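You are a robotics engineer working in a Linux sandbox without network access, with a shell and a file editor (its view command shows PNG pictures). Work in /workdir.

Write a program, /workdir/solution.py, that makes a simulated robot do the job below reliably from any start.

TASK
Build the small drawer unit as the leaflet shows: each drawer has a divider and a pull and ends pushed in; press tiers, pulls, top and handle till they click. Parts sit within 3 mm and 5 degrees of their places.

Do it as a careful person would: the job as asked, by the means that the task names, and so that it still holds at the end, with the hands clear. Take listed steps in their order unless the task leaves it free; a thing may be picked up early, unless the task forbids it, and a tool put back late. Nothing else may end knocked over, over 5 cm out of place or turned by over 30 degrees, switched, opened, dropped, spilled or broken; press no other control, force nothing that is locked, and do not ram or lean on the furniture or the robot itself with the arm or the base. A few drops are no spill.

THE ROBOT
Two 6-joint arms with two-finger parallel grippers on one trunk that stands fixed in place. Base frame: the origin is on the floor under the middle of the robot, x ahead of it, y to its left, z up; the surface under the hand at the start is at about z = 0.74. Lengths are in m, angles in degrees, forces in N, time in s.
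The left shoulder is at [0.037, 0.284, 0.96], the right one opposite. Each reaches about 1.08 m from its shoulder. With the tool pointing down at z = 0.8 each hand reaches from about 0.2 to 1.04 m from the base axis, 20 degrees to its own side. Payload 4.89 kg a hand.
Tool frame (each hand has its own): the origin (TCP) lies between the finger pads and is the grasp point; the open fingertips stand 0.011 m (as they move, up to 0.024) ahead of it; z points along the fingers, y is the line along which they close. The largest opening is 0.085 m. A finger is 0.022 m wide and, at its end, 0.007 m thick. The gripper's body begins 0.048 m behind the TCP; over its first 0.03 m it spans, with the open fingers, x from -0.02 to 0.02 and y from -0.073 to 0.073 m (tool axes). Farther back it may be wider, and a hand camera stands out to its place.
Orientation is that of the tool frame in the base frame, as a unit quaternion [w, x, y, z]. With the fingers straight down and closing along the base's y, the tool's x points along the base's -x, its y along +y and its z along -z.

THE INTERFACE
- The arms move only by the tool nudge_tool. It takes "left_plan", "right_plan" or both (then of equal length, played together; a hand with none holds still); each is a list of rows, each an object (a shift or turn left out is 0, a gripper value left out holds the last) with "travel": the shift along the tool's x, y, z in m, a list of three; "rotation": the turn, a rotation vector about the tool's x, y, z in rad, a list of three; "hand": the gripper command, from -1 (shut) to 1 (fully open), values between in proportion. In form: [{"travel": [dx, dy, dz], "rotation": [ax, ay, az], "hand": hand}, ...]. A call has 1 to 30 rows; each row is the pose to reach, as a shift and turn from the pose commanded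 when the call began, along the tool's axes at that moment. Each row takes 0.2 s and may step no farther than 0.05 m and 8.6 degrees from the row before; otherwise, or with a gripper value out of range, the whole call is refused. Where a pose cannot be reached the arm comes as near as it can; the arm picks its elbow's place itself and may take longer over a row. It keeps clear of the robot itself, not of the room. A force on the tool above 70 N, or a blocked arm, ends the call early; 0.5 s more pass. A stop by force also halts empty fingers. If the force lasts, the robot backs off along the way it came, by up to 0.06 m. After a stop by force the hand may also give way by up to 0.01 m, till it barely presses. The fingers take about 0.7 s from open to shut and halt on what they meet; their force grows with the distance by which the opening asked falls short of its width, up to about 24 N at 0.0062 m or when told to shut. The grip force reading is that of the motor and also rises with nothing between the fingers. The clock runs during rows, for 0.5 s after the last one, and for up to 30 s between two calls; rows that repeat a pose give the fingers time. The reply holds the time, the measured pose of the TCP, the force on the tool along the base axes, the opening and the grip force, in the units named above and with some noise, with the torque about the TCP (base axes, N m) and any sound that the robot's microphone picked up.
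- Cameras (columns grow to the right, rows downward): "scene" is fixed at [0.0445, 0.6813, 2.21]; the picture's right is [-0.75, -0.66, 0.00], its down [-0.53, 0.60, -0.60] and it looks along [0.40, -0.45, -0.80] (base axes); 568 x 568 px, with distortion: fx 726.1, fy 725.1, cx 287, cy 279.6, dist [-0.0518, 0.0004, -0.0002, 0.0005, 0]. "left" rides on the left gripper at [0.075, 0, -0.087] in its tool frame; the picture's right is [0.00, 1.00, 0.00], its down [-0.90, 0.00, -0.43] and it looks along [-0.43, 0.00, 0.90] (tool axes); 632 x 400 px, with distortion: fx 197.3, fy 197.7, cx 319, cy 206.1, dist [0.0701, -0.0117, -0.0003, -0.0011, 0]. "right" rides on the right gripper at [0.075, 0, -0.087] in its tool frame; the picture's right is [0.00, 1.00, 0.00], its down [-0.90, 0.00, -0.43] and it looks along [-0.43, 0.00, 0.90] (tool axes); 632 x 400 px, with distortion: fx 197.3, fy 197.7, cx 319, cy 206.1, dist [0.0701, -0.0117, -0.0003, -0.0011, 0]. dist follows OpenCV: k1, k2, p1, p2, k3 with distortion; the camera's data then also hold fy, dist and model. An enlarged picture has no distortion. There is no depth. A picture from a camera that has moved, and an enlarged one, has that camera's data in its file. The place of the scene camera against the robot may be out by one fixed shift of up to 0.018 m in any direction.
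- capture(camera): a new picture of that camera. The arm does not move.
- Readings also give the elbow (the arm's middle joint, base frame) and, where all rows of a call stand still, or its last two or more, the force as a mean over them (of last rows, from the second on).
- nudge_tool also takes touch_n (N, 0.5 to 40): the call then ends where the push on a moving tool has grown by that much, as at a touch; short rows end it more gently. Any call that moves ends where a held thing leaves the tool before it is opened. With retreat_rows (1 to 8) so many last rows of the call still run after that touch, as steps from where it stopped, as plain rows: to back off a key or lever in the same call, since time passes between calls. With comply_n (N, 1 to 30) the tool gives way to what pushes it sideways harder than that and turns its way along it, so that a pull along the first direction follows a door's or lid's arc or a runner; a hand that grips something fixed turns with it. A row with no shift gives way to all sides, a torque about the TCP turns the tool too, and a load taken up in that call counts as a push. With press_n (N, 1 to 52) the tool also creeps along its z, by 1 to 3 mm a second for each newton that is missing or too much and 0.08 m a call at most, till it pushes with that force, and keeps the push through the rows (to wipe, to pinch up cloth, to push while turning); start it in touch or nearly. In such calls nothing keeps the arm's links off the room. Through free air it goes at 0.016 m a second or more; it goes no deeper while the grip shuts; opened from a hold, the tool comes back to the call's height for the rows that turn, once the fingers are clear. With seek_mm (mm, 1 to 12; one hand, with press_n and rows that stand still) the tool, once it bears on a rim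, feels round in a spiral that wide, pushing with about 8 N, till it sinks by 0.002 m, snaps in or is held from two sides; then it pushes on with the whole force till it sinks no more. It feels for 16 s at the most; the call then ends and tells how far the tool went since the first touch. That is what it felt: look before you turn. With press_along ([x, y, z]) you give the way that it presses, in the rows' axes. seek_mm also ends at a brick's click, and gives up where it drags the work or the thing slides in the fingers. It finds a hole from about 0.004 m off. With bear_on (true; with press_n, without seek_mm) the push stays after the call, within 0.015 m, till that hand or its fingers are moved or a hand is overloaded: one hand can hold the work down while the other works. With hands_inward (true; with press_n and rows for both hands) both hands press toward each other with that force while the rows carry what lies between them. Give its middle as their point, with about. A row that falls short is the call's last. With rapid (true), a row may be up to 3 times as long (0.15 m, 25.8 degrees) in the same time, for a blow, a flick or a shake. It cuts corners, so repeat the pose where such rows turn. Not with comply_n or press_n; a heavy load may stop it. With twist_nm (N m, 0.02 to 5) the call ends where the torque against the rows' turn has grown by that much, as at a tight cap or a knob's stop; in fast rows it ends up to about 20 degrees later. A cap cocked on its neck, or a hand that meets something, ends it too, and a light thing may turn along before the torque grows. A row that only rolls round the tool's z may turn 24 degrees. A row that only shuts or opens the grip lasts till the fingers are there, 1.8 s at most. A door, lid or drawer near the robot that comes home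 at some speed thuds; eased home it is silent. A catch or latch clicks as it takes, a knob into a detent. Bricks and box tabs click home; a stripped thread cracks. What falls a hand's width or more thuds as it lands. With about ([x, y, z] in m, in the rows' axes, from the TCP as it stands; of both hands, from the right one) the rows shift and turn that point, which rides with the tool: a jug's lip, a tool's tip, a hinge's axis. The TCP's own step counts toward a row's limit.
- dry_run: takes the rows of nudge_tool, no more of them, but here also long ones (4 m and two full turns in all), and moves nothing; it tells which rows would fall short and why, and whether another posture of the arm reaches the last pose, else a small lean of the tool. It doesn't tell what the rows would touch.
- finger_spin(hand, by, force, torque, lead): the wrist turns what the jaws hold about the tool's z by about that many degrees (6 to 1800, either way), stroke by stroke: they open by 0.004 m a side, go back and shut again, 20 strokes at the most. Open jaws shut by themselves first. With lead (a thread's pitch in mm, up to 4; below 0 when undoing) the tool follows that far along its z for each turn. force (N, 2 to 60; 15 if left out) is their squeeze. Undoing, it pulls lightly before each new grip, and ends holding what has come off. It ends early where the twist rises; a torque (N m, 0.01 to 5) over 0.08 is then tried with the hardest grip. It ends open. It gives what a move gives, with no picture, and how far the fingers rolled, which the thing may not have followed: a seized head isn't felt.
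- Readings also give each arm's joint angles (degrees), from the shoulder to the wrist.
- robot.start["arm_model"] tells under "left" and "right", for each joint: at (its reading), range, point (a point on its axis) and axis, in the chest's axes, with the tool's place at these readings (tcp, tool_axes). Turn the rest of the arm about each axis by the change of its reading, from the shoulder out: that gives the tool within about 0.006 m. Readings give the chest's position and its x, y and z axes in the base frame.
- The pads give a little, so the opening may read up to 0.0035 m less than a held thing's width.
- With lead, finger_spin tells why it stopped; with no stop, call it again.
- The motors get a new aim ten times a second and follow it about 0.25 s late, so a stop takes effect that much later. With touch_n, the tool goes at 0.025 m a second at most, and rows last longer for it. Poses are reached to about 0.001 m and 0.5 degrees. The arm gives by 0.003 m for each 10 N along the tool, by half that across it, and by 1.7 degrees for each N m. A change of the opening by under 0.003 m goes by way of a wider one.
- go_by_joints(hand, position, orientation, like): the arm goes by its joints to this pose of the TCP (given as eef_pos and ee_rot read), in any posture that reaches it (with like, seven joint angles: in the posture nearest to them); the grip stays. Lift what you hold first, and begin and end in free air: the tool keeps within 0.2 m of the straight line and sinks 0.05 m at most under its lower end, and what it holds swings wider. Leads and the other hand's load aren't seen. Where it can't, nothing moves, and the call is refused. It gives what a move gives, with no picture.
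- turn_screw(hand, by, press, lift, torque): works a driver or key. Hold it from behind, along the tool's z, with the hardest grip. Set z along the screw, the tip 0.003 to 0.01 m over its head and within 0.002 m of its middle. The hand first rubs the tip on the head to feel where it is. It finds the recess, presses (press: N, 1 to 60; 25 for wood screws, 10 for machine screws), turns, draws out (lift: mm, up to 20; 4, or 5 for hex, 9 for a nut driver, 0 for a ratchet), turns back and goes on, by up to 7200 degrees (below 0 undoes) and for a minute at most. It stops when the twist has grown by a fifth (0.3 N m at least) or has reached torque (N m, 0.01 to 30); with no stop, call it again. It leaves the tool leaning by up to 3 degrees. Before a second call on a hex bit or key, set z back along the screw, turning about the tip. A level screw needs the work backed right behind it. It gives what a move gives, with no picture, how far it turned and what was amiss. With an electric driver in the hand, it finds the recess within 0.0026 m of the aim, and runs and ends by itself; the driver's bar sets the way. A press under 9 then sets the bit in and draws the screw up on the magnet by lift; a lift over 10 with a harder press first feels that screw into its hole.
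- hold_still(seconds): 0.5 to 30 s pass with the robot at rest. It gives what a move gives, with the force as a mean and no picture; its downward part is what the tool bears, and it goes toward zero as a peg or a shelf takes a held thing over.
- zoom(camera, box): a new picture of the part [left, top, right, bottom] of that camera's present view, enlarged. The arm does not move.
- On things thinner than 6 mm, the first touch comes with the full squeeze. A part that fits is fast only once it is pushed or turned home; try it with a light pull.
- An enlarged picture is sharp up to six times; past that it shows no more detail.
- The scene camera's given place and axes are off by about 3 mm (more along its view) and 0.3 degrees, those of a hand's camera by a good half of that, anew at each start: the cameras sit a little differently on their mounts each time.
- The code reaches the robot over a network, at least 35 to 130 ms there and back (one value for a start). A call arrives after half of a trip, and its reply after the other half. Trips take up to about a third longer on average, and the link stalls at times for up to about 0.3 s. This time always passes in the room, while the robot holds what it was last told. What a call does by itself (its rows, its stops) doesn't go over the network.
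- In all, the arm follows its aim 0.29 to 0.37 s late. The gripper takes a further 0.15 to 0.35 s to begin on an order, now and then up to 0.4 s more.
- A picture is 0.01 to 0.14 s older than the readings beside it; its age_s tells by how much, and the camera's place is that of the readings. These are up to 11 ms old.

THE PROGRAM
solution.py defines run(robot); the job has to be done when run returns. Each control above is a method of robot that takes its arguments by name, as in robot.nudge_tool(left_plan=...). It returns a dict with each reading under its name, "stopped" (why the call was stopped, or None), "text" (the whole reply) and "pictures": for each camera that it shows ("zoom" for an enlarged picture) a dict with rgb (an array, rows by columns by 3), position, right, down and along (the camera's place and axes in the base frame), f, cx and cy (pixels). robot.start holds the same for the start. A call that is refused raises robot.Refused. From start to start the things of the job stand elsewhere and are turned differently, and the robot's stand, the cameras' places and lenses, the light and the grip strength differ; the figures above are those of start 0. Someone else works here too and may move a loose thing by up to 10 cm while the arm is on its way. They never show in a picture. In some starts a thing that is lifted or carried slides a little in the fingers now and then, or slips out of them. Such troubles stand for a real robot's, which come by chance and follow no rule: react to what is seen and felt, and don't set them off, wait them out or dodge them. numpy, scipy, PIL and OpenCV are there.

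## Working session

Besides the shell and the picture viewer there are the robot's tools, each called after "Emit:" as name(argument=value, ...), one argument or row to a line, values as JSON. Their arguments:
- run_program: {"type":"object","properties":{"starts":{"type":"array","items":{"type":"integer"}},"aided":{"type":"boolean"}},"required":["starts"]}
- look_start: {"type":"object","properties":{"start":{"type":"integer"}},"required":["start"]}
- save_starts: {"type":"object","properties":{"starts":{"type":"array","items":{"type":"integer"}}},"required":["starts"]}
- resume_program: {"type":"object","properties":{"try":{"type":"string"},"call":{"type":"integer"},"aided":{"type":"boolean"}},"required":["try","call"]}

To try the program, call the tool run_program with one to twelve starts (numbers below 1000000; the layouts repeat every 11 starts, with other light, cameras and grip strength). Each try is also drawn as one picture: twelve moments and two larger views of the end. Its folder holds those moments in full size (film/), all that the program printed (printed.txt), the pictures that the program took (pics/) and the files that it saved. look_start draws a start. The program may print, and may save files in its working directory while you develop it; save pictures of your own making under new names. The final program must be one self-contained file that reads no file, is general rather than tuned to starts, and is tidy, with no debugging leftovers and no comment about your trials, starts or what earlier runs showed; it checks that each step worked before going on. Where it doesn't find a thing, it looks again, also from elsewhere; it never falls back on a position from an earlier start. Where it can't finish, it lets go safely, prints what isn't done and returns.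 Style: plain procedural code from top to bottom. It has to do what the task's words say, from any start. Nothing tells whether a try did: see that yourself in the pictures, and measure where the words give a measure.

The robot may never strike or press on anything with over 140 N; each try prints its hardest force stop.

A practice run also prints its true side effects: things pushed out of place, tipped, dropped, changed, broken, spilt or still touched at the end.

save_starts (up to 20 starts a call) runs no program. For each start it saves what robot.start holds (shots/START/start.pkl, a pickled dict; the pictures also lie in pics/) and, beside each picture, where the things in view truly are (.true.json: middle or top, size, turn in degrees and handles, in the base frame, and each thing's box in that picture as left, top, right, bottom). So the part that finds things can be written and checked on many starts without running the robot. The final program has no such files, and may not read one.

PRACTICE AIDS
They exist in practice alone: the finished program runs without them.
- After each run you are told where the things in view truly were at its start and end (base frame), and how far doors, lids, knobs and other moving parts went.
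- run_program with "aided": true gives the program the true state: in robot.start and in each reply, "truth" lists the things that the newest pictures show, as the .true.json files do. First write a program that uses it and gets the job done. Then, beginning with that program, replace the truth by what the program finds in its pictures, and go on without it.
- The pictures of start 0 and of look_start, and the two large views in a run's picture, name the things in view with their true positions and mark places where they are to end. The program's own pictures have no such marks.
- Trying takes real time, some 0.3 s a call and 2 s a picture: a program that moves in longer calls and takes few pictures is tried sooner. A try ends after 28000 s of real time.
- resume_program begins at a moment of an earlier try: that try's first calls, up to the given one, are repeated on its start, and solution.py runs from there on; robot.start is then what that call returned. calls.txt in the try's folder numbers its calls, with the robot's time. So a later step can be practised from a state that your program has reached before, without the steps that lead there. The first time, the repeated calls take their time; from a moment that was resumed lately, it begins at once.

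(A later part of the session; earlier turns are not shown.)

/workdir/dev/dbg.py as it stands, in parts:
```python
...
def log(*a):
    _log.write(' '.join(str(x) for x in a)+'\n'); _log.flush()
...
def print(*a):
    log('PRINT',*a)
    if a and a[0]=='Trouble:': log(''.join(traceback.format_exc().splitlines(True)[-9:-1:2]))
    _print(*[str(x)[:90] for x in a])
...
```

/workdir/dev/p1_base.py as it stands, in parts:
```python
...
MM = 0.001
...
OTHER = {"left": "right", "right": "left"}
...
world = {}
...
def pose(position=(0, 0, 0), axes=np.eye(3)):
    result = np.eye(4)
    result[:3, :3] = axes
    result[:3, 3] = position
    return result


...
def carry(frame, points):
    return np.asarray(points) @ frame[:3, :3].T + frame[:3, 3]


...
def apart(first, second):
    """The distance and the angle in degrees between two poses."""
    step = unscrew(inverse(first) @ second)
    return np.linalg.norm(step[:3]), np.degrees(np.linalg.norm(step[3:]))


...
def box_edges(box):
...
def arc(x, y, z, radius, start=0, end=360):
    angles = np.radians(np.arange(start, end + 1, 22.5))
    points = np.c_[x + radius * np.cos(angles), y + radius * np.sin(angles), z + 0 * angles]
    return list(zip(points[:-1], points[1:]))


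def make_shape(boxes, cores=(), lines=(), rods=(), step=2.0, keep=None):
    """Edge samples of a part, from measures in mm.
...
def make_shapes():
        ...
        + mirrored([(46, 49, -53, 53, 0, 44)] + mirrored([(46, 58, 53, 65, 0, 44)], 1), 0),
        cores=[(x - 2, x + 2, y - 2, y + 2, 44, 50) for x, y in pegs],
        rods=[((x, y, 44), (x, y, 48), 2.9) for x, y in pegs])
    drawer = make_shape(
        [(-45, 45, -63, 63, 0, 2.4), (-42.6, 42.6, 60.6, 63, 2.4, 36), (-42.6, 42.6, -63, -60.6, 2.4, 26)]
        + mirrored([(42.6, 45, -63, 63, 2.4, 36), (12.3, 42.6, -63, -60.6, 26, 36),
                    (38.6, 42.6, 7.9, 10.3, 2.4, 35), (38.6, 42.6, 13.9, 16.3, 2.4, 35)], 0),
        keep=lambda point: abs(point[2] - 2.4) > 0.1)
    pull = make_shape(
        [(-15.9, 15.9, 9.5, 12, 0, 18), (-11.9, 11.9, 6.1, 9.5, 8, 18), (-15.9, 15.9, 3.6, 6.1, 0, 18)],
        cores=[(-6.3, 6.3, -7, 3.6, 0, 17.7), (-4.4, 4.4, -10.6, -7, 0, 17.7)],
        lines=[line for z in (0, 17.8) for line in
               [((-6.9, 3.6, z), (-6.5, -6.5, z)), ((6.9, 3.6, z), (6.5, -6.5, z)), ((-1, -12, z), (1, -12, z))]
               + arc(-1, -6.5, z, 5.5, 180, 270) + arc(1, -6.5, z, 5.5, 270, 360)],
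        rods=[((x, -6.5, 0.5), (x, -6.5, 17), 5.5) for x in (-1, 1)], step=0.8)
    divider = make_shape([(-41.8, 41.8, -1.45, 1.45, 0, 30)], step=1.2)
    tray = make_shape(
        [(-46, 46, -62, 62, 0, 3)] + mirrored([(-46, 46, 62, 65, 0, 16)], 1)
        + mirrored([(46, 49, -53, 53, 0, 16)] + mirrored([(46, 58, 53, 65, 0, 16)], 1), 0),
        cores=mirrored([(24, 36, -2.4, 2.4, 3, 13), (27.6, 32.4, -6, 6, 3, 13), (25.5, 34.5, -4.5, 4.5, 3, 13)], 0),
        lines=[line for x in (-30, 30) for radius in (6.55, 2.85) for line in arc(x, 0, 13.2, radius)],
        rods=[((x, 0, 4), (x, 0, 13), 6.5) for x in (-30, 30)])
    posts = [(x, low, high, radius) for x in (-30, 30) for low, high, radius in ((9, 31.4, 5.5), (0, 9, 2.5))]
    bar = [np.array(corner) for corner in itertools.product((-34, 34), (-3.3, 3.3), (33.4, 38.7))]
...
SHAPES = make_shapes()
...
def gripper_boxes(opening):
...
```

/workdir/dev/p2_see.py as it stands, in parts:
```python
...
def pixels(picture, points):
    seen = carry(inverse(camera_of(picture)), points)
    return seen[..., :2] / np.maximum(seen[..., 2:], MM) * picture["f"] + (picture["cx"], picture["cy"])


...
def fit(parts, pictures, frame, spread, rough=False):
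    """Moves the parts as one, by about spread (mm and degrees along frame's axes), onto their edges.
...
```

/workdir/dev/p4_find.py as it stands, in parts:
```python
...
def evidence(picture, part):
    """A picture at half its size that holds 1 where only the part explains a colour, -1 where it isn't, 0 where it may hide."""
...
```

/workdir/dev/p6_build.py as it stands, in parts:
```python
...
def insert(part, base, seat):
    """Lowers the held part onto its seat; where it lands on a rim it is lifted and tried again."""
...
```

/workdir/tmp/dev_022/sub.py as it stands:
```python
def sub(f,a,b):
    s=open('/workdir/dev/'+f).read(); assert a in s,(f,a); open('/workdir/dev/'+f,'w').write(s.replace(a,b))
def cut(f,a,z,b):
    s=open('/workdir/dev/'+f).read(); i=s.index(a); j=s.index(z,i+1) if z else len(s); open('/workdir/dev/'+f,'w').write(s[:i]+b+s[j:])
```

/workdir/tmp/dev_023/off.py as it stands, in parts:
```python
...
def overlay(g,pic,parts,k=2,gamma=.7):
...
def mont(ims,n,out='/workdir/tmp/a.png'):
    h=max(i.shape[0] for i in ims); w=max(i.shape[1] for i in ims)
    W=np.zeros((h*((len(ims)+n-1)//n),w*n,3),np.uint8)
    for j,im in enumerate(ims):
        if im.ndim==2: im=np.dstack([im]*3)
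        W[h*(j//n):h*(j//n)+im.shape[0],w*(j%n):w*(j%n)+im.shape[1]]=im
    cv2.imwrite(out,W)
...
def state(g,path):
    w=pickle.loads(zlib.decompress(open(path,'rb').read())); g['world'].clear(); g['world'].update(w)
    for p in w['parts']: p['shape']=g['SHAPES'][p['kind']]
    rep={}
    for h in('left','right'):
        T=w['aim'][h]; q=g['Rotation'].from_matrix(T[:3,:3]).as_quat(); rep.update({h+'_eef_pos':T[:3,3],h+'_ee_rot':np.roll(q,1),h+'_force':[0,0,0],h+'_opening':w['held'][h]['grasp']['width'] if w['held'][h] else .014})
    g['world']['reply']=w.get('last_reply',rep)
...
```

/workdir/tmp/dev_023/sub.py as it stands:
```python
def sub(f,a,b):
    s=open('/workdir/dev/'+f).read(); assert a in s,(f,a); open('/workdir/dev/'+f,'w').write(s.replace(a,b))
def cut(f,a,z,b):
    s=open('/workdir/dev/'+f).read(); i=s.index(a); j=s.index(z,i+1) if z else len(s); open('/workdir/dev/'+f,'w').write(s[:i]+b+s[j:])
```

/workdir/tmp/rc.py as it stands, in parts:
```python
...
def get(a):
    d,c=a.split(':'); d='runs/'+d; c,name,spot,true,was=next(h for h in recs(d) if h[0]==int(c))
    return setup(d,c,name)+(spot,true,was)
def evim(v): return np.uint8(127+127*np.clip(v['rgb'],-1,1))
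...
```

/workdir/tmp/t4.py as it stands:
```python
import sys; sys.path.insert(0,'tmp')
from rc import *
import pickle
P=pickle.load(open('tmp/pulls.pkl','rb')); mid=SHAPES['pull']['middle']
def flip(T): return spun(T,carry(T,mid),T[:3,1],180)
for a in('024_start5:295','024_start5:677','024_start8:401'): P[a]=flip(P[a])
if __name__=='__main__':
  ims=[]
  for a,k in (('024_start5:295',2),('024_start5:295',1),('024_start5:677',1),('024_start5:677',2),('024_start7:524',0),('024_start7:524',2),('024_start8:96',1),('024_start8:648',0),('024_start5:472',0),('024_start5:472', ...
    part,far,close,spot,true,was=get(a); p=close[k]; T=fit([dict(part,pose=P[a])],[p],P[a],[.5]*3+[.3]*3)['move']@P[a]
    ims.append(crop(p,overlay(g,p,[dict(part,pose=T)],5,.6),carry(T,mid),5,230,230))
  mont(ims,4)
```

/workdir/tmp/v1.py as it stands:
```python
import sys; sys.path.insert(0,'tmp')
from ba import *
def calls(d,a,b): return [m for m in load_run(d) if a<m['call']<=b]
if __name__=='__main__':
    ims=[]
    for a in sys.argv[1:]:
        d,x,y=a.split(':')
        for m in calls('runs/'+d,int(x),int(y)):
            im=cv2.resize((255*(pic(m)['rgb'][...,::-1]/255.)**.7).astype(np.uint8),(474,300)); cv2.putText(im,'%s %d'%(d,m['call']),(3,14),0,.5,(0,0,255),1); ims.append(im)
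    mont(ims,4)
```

View /workdir/tmp/a.png

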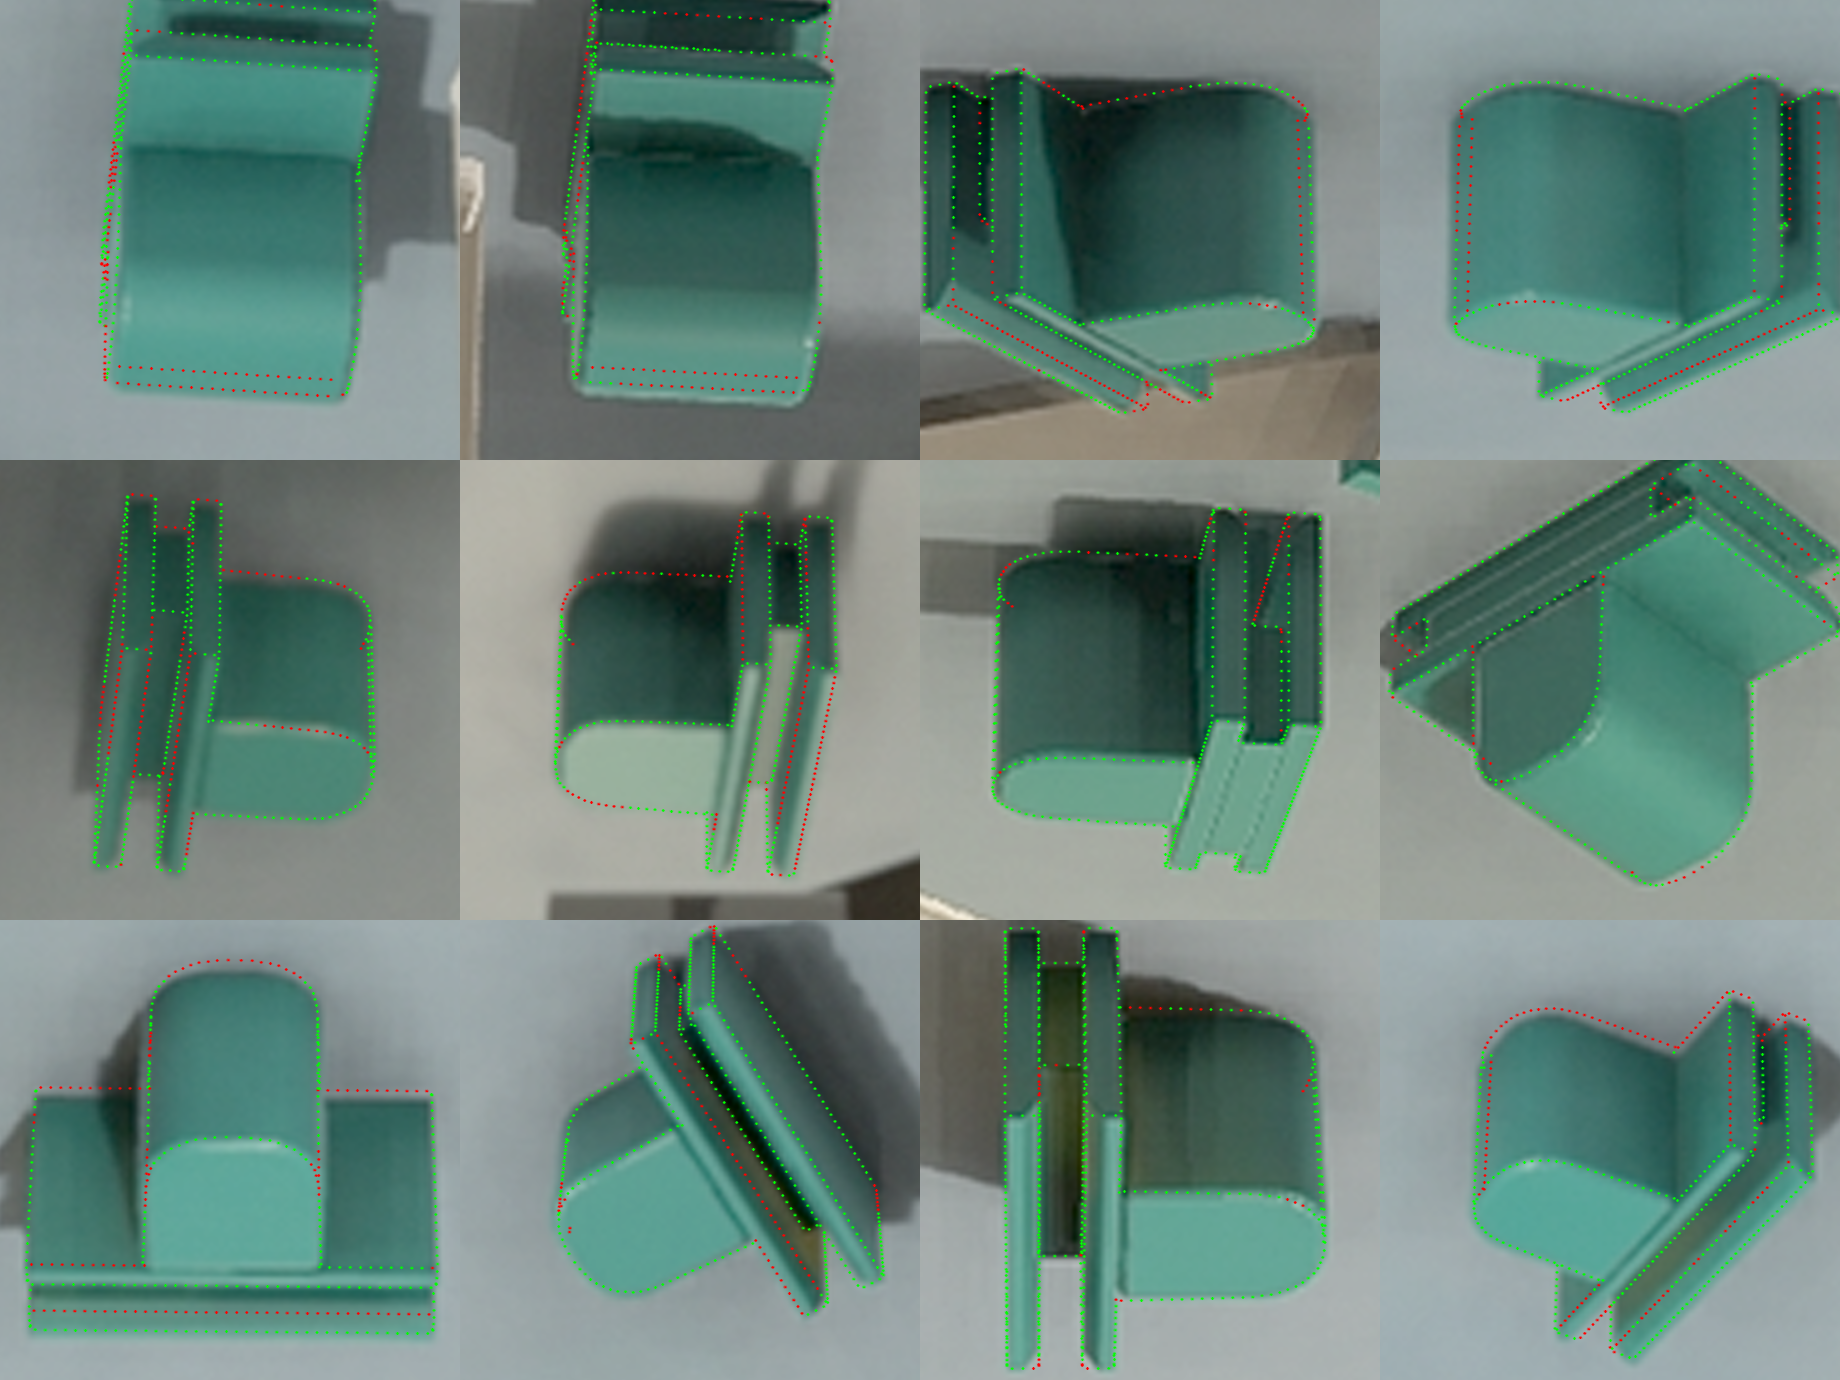

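```bash
cd /workdir && cat > tmp/t5.py <<'E'
import sys; sys.path.insert(0,'tmp')
from t4 import *
def shape(h=3,t=1.2,k0=0,k1=17.8,seam=False):
    return make_shape(
        [(-15.9, 15.9, 9.5, 12, h, 18), (-11.9, 11.9, 6.1, 9.5, 8, 18), (-15.9, 15.9, 3.6, 6.1, h, 18),
         (-15.9,15.9,12-t,12,0,h),(-15.9,15.9,3.6,3.6+t,0,h)],
        cores=[(-6.3, 6.3, -7, 3.6, k0, k1-.1), (-4.4, 4.4, -10.6, -7, k0, k1-.1)],
        lines=[line for z in (k0, k1) for line in
               [((-6.9, 3.6, z), (-6.5, -6.5, z)), ((6.9, 3.6, z), (6.5, -6.5, z)), ((-1, -12, z), (1, -12, z))]
               + arc(-1, -6.5, z, 5.5, 180, 270) + arc(1, -6.5, z, 5.5, 270, 360)]
        +[((x,a,h),(x,b,0)) for x in(-15.9,15.9) for a,b in((9.5,12-t),(6.1,3.6+t))]+[((-11.9,y,18),(11.9,y,18)) for y in(6.1,9.5) if seam],
        rods=[((x, -6.5, 0.5), (x, -6.5, 17), 5.5) for x in (-1, 1)], step=0.8,
        keep=lambda p: not (0<p[2]<h+.01 and (min(abs(p[1]-12+t),abs(p[1]-3.6-t))<.01 or p[2]>h-.01)))
old=SHAPES['pull']; data={}
for a in P:
    part,far,close,spot,true,was=get(a); data[a]=(dict(world),part,close)
def score(S):
    out=[]
    for a,(w,part,close) in data.items():
        world.clear(); world.update(w); world['rng']=np.random.default_rng(0)
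        out.append([fit([dict(part,pose=T,shape=S)],close,pose(carry(T,mid)),[.7]*3+[1.5]*3) for T in(P[a],flip(P[a]))])
    G=np.array([[r['gain'] for r in o] for o in out]); E=np.array([[r['edges'] for r in o] for o in out])
    return 'e %.3f'%E[:,0].mean(),np.round(100*(G[:,0]/G[:,1]-1)).astype(int).tolist(),np.round(100*(E[:,0]-E[:,1])).astype(int).tolist()
print('old',*score(old),flush=True)
for k in (dict(),dict(seam=True),dict(t=.9),dict(t=1.5),dict(h=2),dict(h=4),dict(k0=.5),dict(k0=1),dict(k1=17.3)): print(k,*score(shape(**k)),flush=True)
E
time python tmp/t5.py
```

```text
old e 0.671 [-2, -2, -3, 3, 18, 16, 14, 20, 23, 9, 9, 6, 9, -2, 19, -2, 3] [-1, -4, 1, 8, 2, 2, 3, 6, 7, -1, -2, 1, 4, -2, 0, -4, -3]
{} e 0.716 [8, 27, 9, 26, 31, 24, 31, 26, 6, 21, 20, 21, 21, 31, 28, 23, 24] [3, 6, 7, 17, 5, 5, 10, 8, 1, 2, 2, 6, 7, 8, 6, 5, 4]
{'seam': True} e 0.707 [7, 28, 17, 29, 18, 11, 28, 17, 19, 14, 14, 14, 16, 44, 23, 27, 20] [3, 11, 6, 11, 7, 6, 10, 7, 7, 5, 5, 5, 5, 13, 12, 10, 8]
{'t': 0.9} e 0.702 [5, 27, 8, 25, 23, 20, 21, 22, 28, 17, 19, 19, 22, 18, 17, 10, 22] [2, 5, 6, 17, 3, 3, 6, 6, 9, 0, 1, 5, 7, 3, 2, 0, 3]
{'t': 1.5} e 0.708 [8, 24, 5, 21, 29, 21, 26, 21, 2, 22, 23, 20, 16, 25, 33, 20, 23] [3, 5, 5, 16, 5, 4, 8, 6, -2, 2, 2, 5, 5, 5, 7, 4, 3]
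{'h': 2} e 0.717 [7, 27, 9, 27, 31, 23, 30, 26, 1, 22, 22, 20, 19, 30, 29, 23, 22] [3, 6, 7, 18, 5, 4, 10, 9, -2, 2, 2, 5, 7, 7, 7, 6, 3]
{'h': 4} e 0.712 [8, 27, 9, 28, 30, 23, 30, 26, 5, 22, 20, 22, 23, 27, 27, 23, 21] [3, 6, 6, 18, 5, 5, 9, 8, 0, 2, 2, 6, 8, 7, 6, 5, 3]
{'k0': 0.5} e 0.713 [9, 26, 8, 20, 28, 23, 23, 15, 2, 24, 23, 23, 17, 28, 32, 26, 25] [3, 5, 7, 17, 3, 3, 6, 4, -1, 2, 1, 6, 7, 6, 4, 6, 3]
{'k0': 1} e 0.698 [7, 25, 4, 25, 23, 19, 20, 15, -3, 26, 22, 28, 18, 25, 25, 25, 25] [3, 4, 5, 19, 2, 2, 5, 4, -3, 2, 0, 6, 6, 5, 1, 5, 3]
{'k1': 17.3} e 0.717 [7, 27, 8, 24, 34, 29, 33, 25, 6, 21, 20, 19, 27, 42, 39, 28, 20] [3, 5, 7, 17, 7, 6, 10, 8, 0, 2, 2, 5, 9, 11, 10, 7, 3]
real	1m36.364s
user	2m36.426s
sys	0m2.015s
```

```bash
cd /workdir && cat > tmp/ed.py <<'E'
import sys; sys.path.insert(0,'dev')
from sub import *
cut('p1_base.py','    pull = make_shape(','    divider = make_shape','''    flanges = [(-15.9, 15.9, *span) for span in ((3.6, 4.8, 0, 18), (4.8, 6.1, 3, 18), (9.5, 10.8, 3, 18), (10.8, 12, 0, 18))]
    pull = make_shape(
        flanges + [(-11.9, 11.9, 6.1, 9.5, 8, 18)],
        cores=[(-6.3, 6.3, -7, 3.6, 0, 17.4), (-4.4, 4.4, -10.6, -7, 0, 17.4)],
        lines=[line for z in (0, 17.5) for line in
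               [((-6.9, 3.6, z), (-6.5, -6.5, z)), ((6.9, 3.6, z), (6.5, -6.5, z)), ((-1, -12, z), (1, -12, z))]
               + arc(-1, -6.5, z, 5.5, 180, 270) + arc(1, -6.5, z, 5.5, 270, 360)]
        + [((-11.9, y, 18), (11.9, y, 18)) for y in (6.1, 9.5)],
        rods=[((x, -6.5, 0.5), (x, -6.5, 17), 5.5) for x in (-1, 1)], step=0.8,
        keep=lambda point: not (4 < point[1] < 11 and 0.1 < point[2] < 3.1))
''')
E
python tmp/ed.py; cat > tmp/t6.py <<'E'
import sys; sys.path.insert(0,'tmp')
from t5lib import *
E
sed -i 's/^for k in (dict(),.*//' tmp/t5.py; python tmp/t5.py
cat > tmp/v6.py <<'E'
import sys; sys.path.insert(0,'tmp')
from rc import *
ims=[]
for d,c0,c1 in (('024_start2',183,200),('024_start7',596,612),('024_start5',842,860),('024_start7',430,446)):
    d='runs/'+d; state(g,sorted(glob.glob(d+'/state_*.pkl'))[3]); L=open(d+'/log.txt').read().split('\n')
    for m in calls(d,c0,c1):
        o=OTHER[m['hand']]; T=m['tools'][o]
        if apart(T,m['tools'][m['hand']])[0]>.13: continue
        op=[float(re.search(o[0]+r'\[\d+\] .*? o([\d.]+)',l)[1]) for l in L if re.match(r'#\d+ ',l) and int(l.split()[0][1:])<=m['call'] and ' '+o[0]+'[' in l][-1]
        im=overlay(g,pic(m),[],1,.5); print(d,m['call'],op,im.shape)
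        for b in gripper_boxes(op*MM)[:10]:
            for e in box_edges(b): cv2.polylines(im,[np.int32(8*pixels(m,carry(T,e)))],False,(0,0,255),1,cv2.LINE_AA,3)
        ims.append(im)
mont(ims,3)
E
python tmp/v6.py
```

```text
old e 0.705 [6, 30, 16, 29, 21, 12, 29, 19, -1, 9, 13, 13, 16, 42, 21, 27, 17] [3, 12, 5, 10, 8, 6, 11, 8, 0, 5, 6, 5, 5, 14, 12, 11, 8]
runs/024_start2 194 14.3 (396, 632, 3)
runs/024_start2 195 30.6 (396, 632, 3)
runs/024_start7 607 13.7 (396, 632, 3)
runs/024_start7 608 30.2 (396, 632, 3)
runs/024_start5 852 13.9 (396, 632, 3)
runs/024_start5 853 30.1 (396, 632, 3)
runs/024_start7 440 14.4 (396, 632, 3)
runs/024_start7 441 29.9 (396, 632, 3)
```

View /workdir/tmp/a.png

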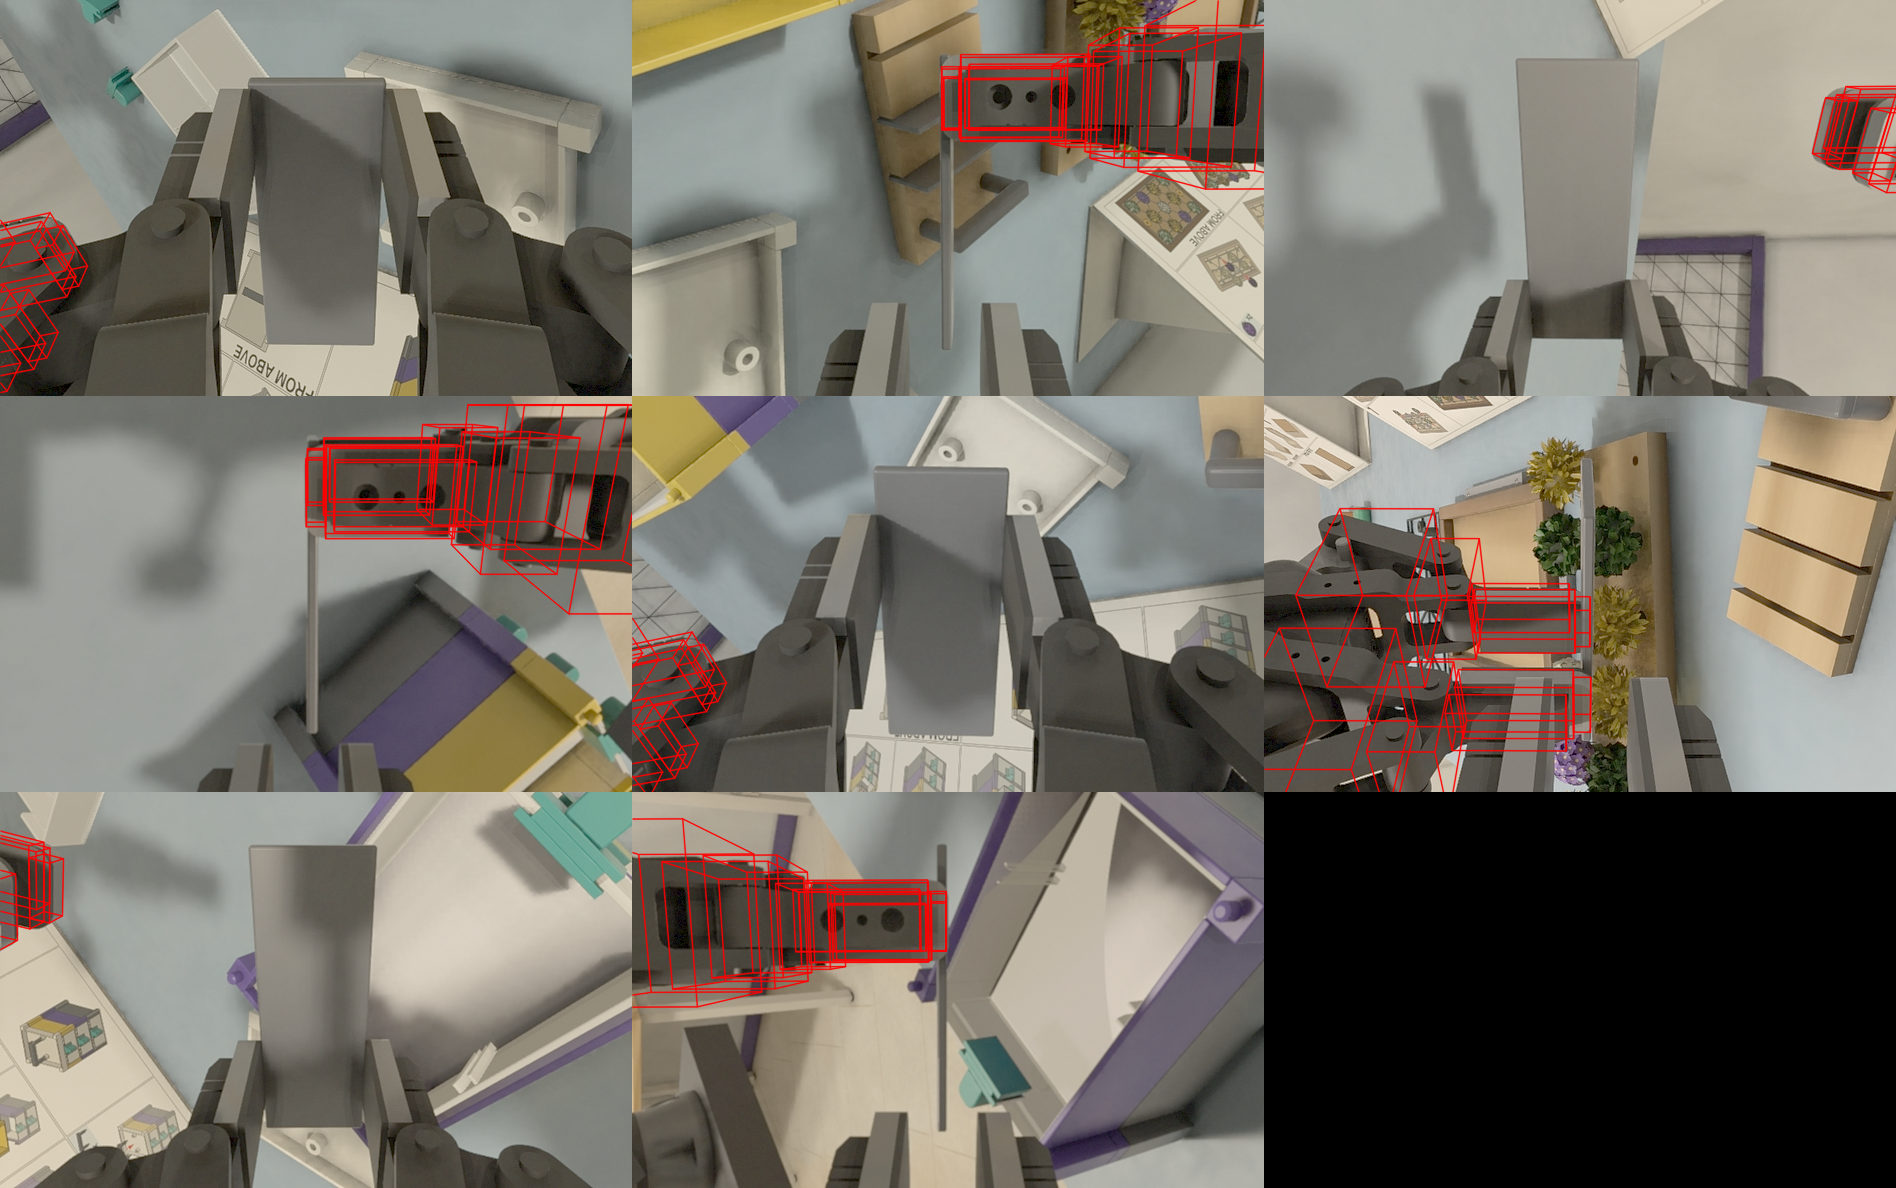

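```bash
cd /workdir && cat > tmp/v7.py <<'E'
import sys; sys.path.insert(0,'tmp')
from rc import *
ims=[]
for a in sys.argv[1:]:
    part,far,close,spot,true,was=get(a); print(a,true,was)
    ims+=[cv2.resize(overlay(g,p,[],1),(474,297)) for p in close]+[cv2.resize(evim(evidence(p,part)),(474,297)) for p in close]
mont(ims,4)
E
python tmp/v7.py 024_start7:155 024_start8:461 024_start5:99; awk '/== state 227 divider/,/== state 267/' runs/024_start7/log.txt | grep -v "^  best" | cut -c1-170 | grep -A14 ">> pick_up" | head -50
```

```text
024_start7:155 [([780.0, 102.0, 763.0], -78.0, 90)] ([0.36, 0.72, 84.63], [790.9, 103.1, 746.0], [-0.11, -0.99, 0.02], 'gap', -2.5, True)
024_start8:461 [([825.0, 122.0, 751.0], 61.0, 108)] ([0.56, 0.79, 243.13], [825.0, 122.5, 743.6], [0.12, 0.98, -0.14], 'gap', -7.6, True)
024_start5:99 [([756.0, -58.0, 777.0], -74.0, 25)] ([0.55, 0.95, 118.92], [776.6, -76.6, 828.9], [-0.99, 0.11, 0.08], 'gap', 16.0, True)
>> pick_up ('divider 1', 'left', 'tilt', 8, 'w', 30.0, [-36.0, -24.0, 15.0], 0.0)
#228 t571.8 l[24] [788.5, 78.8, 924.6] F[-0.8, -0.2, -0.6] o40.4   
#229 t574.7 l[11] [771.9, 41.2, 832.8] F[-0.8, -0.3, -0.3] o40.4   
  fit37 grey tier ['l'] e0.78 c0.71 [390] [0.0, -0.4, 0.3, 0.0, 0.0, -0.05]
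  fit38 drawer 1+pull 3 ['l'] e0.69 c0.83 [586] [-0.3, 0.9, 0.9, 0.0, 0.0, 0.09]
  fit39 divider 1 ['l'] e0.72 c0.98 [155] [-3.0, 0.7, 0.0, 0.0, 0.0, 0.47]
#231 t577.9 l[8] [773.0, 43.5, 805.7] F[0.0, 0.2, 0.5] o40.9 {'touch_n': 5} STOP:stopped in row 8 (left hand): the force on the tool changed by as much as was asked; the 
PRINT Trouble: the fingers met something on their way to the divider 1
    r=f(*a,**k)
    pick_up(part, plan)
  File "solution.py", line 2063, in g
  File "solution.py", line 1485, in pick_up

== state 231 recover real 870
>> take_stock None
--
>> pick_up ('divider 1', 'right', 'tilt', 8, 'w', 30.0, [-36.0, -24.0, 15.0], 0.0)
#247 t609.8 l[11] [600.1, 401.6, 1059.8] F[-0.8, -0.6, 0.0] o40.6   
#248 t613.6 r[15] [770.2, 38.2, 832.1] F[-1.3, -1.3, 0.5] o40.7   
  fit40 grey tier ['r'] e0.65 c0.64 [162] [-0.1, 0.5, 0.0, 0.0, 0.0, 0.09]
  fit41 drawer 1+pull 3 ['r'] e0.44 c0.91 [142] [-0.5, -0.1, 0.5, 0.0, 0.0, -0.37]
  fit42 drawer 1+pull 3 ['r'] e0.45 c0.91 [144] [-0.5, -0.2, 0.6, 0.0, 0.0, -0.37]
  fit43 divider 1 ['r'] e0.49 c0.93 [121] [-1.6, 1.0, -0.3, 0.0, 0.0, -0.33]
  fit44 divider 1 ['r'] e0.51 c0.97 [124] [0.2, 0.3, -0.5, 0.0, 0.0, -0.25]
#250 t616.5 r[8] [773.9, 39.8, 802.8] F[0.3, 0.4, 0.1] o40.7 {'touch_n': 5}  
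#251 t618.0 r[1] [773.5, 39.3, 802.6] F[0.1, 0.1, 0.1] o0.0   
#252 t619.5 r[1] [773.5, 39.3, 802.7] F[-0.2, 0.0, 0.0] o41.0   
PRINT Trouble: the fingers did not close on the divider 1
    ~~~~~~~^^^^^^^^^^^^
    r=f(*a,**k)
    close_on(hand, part, grasp)
```

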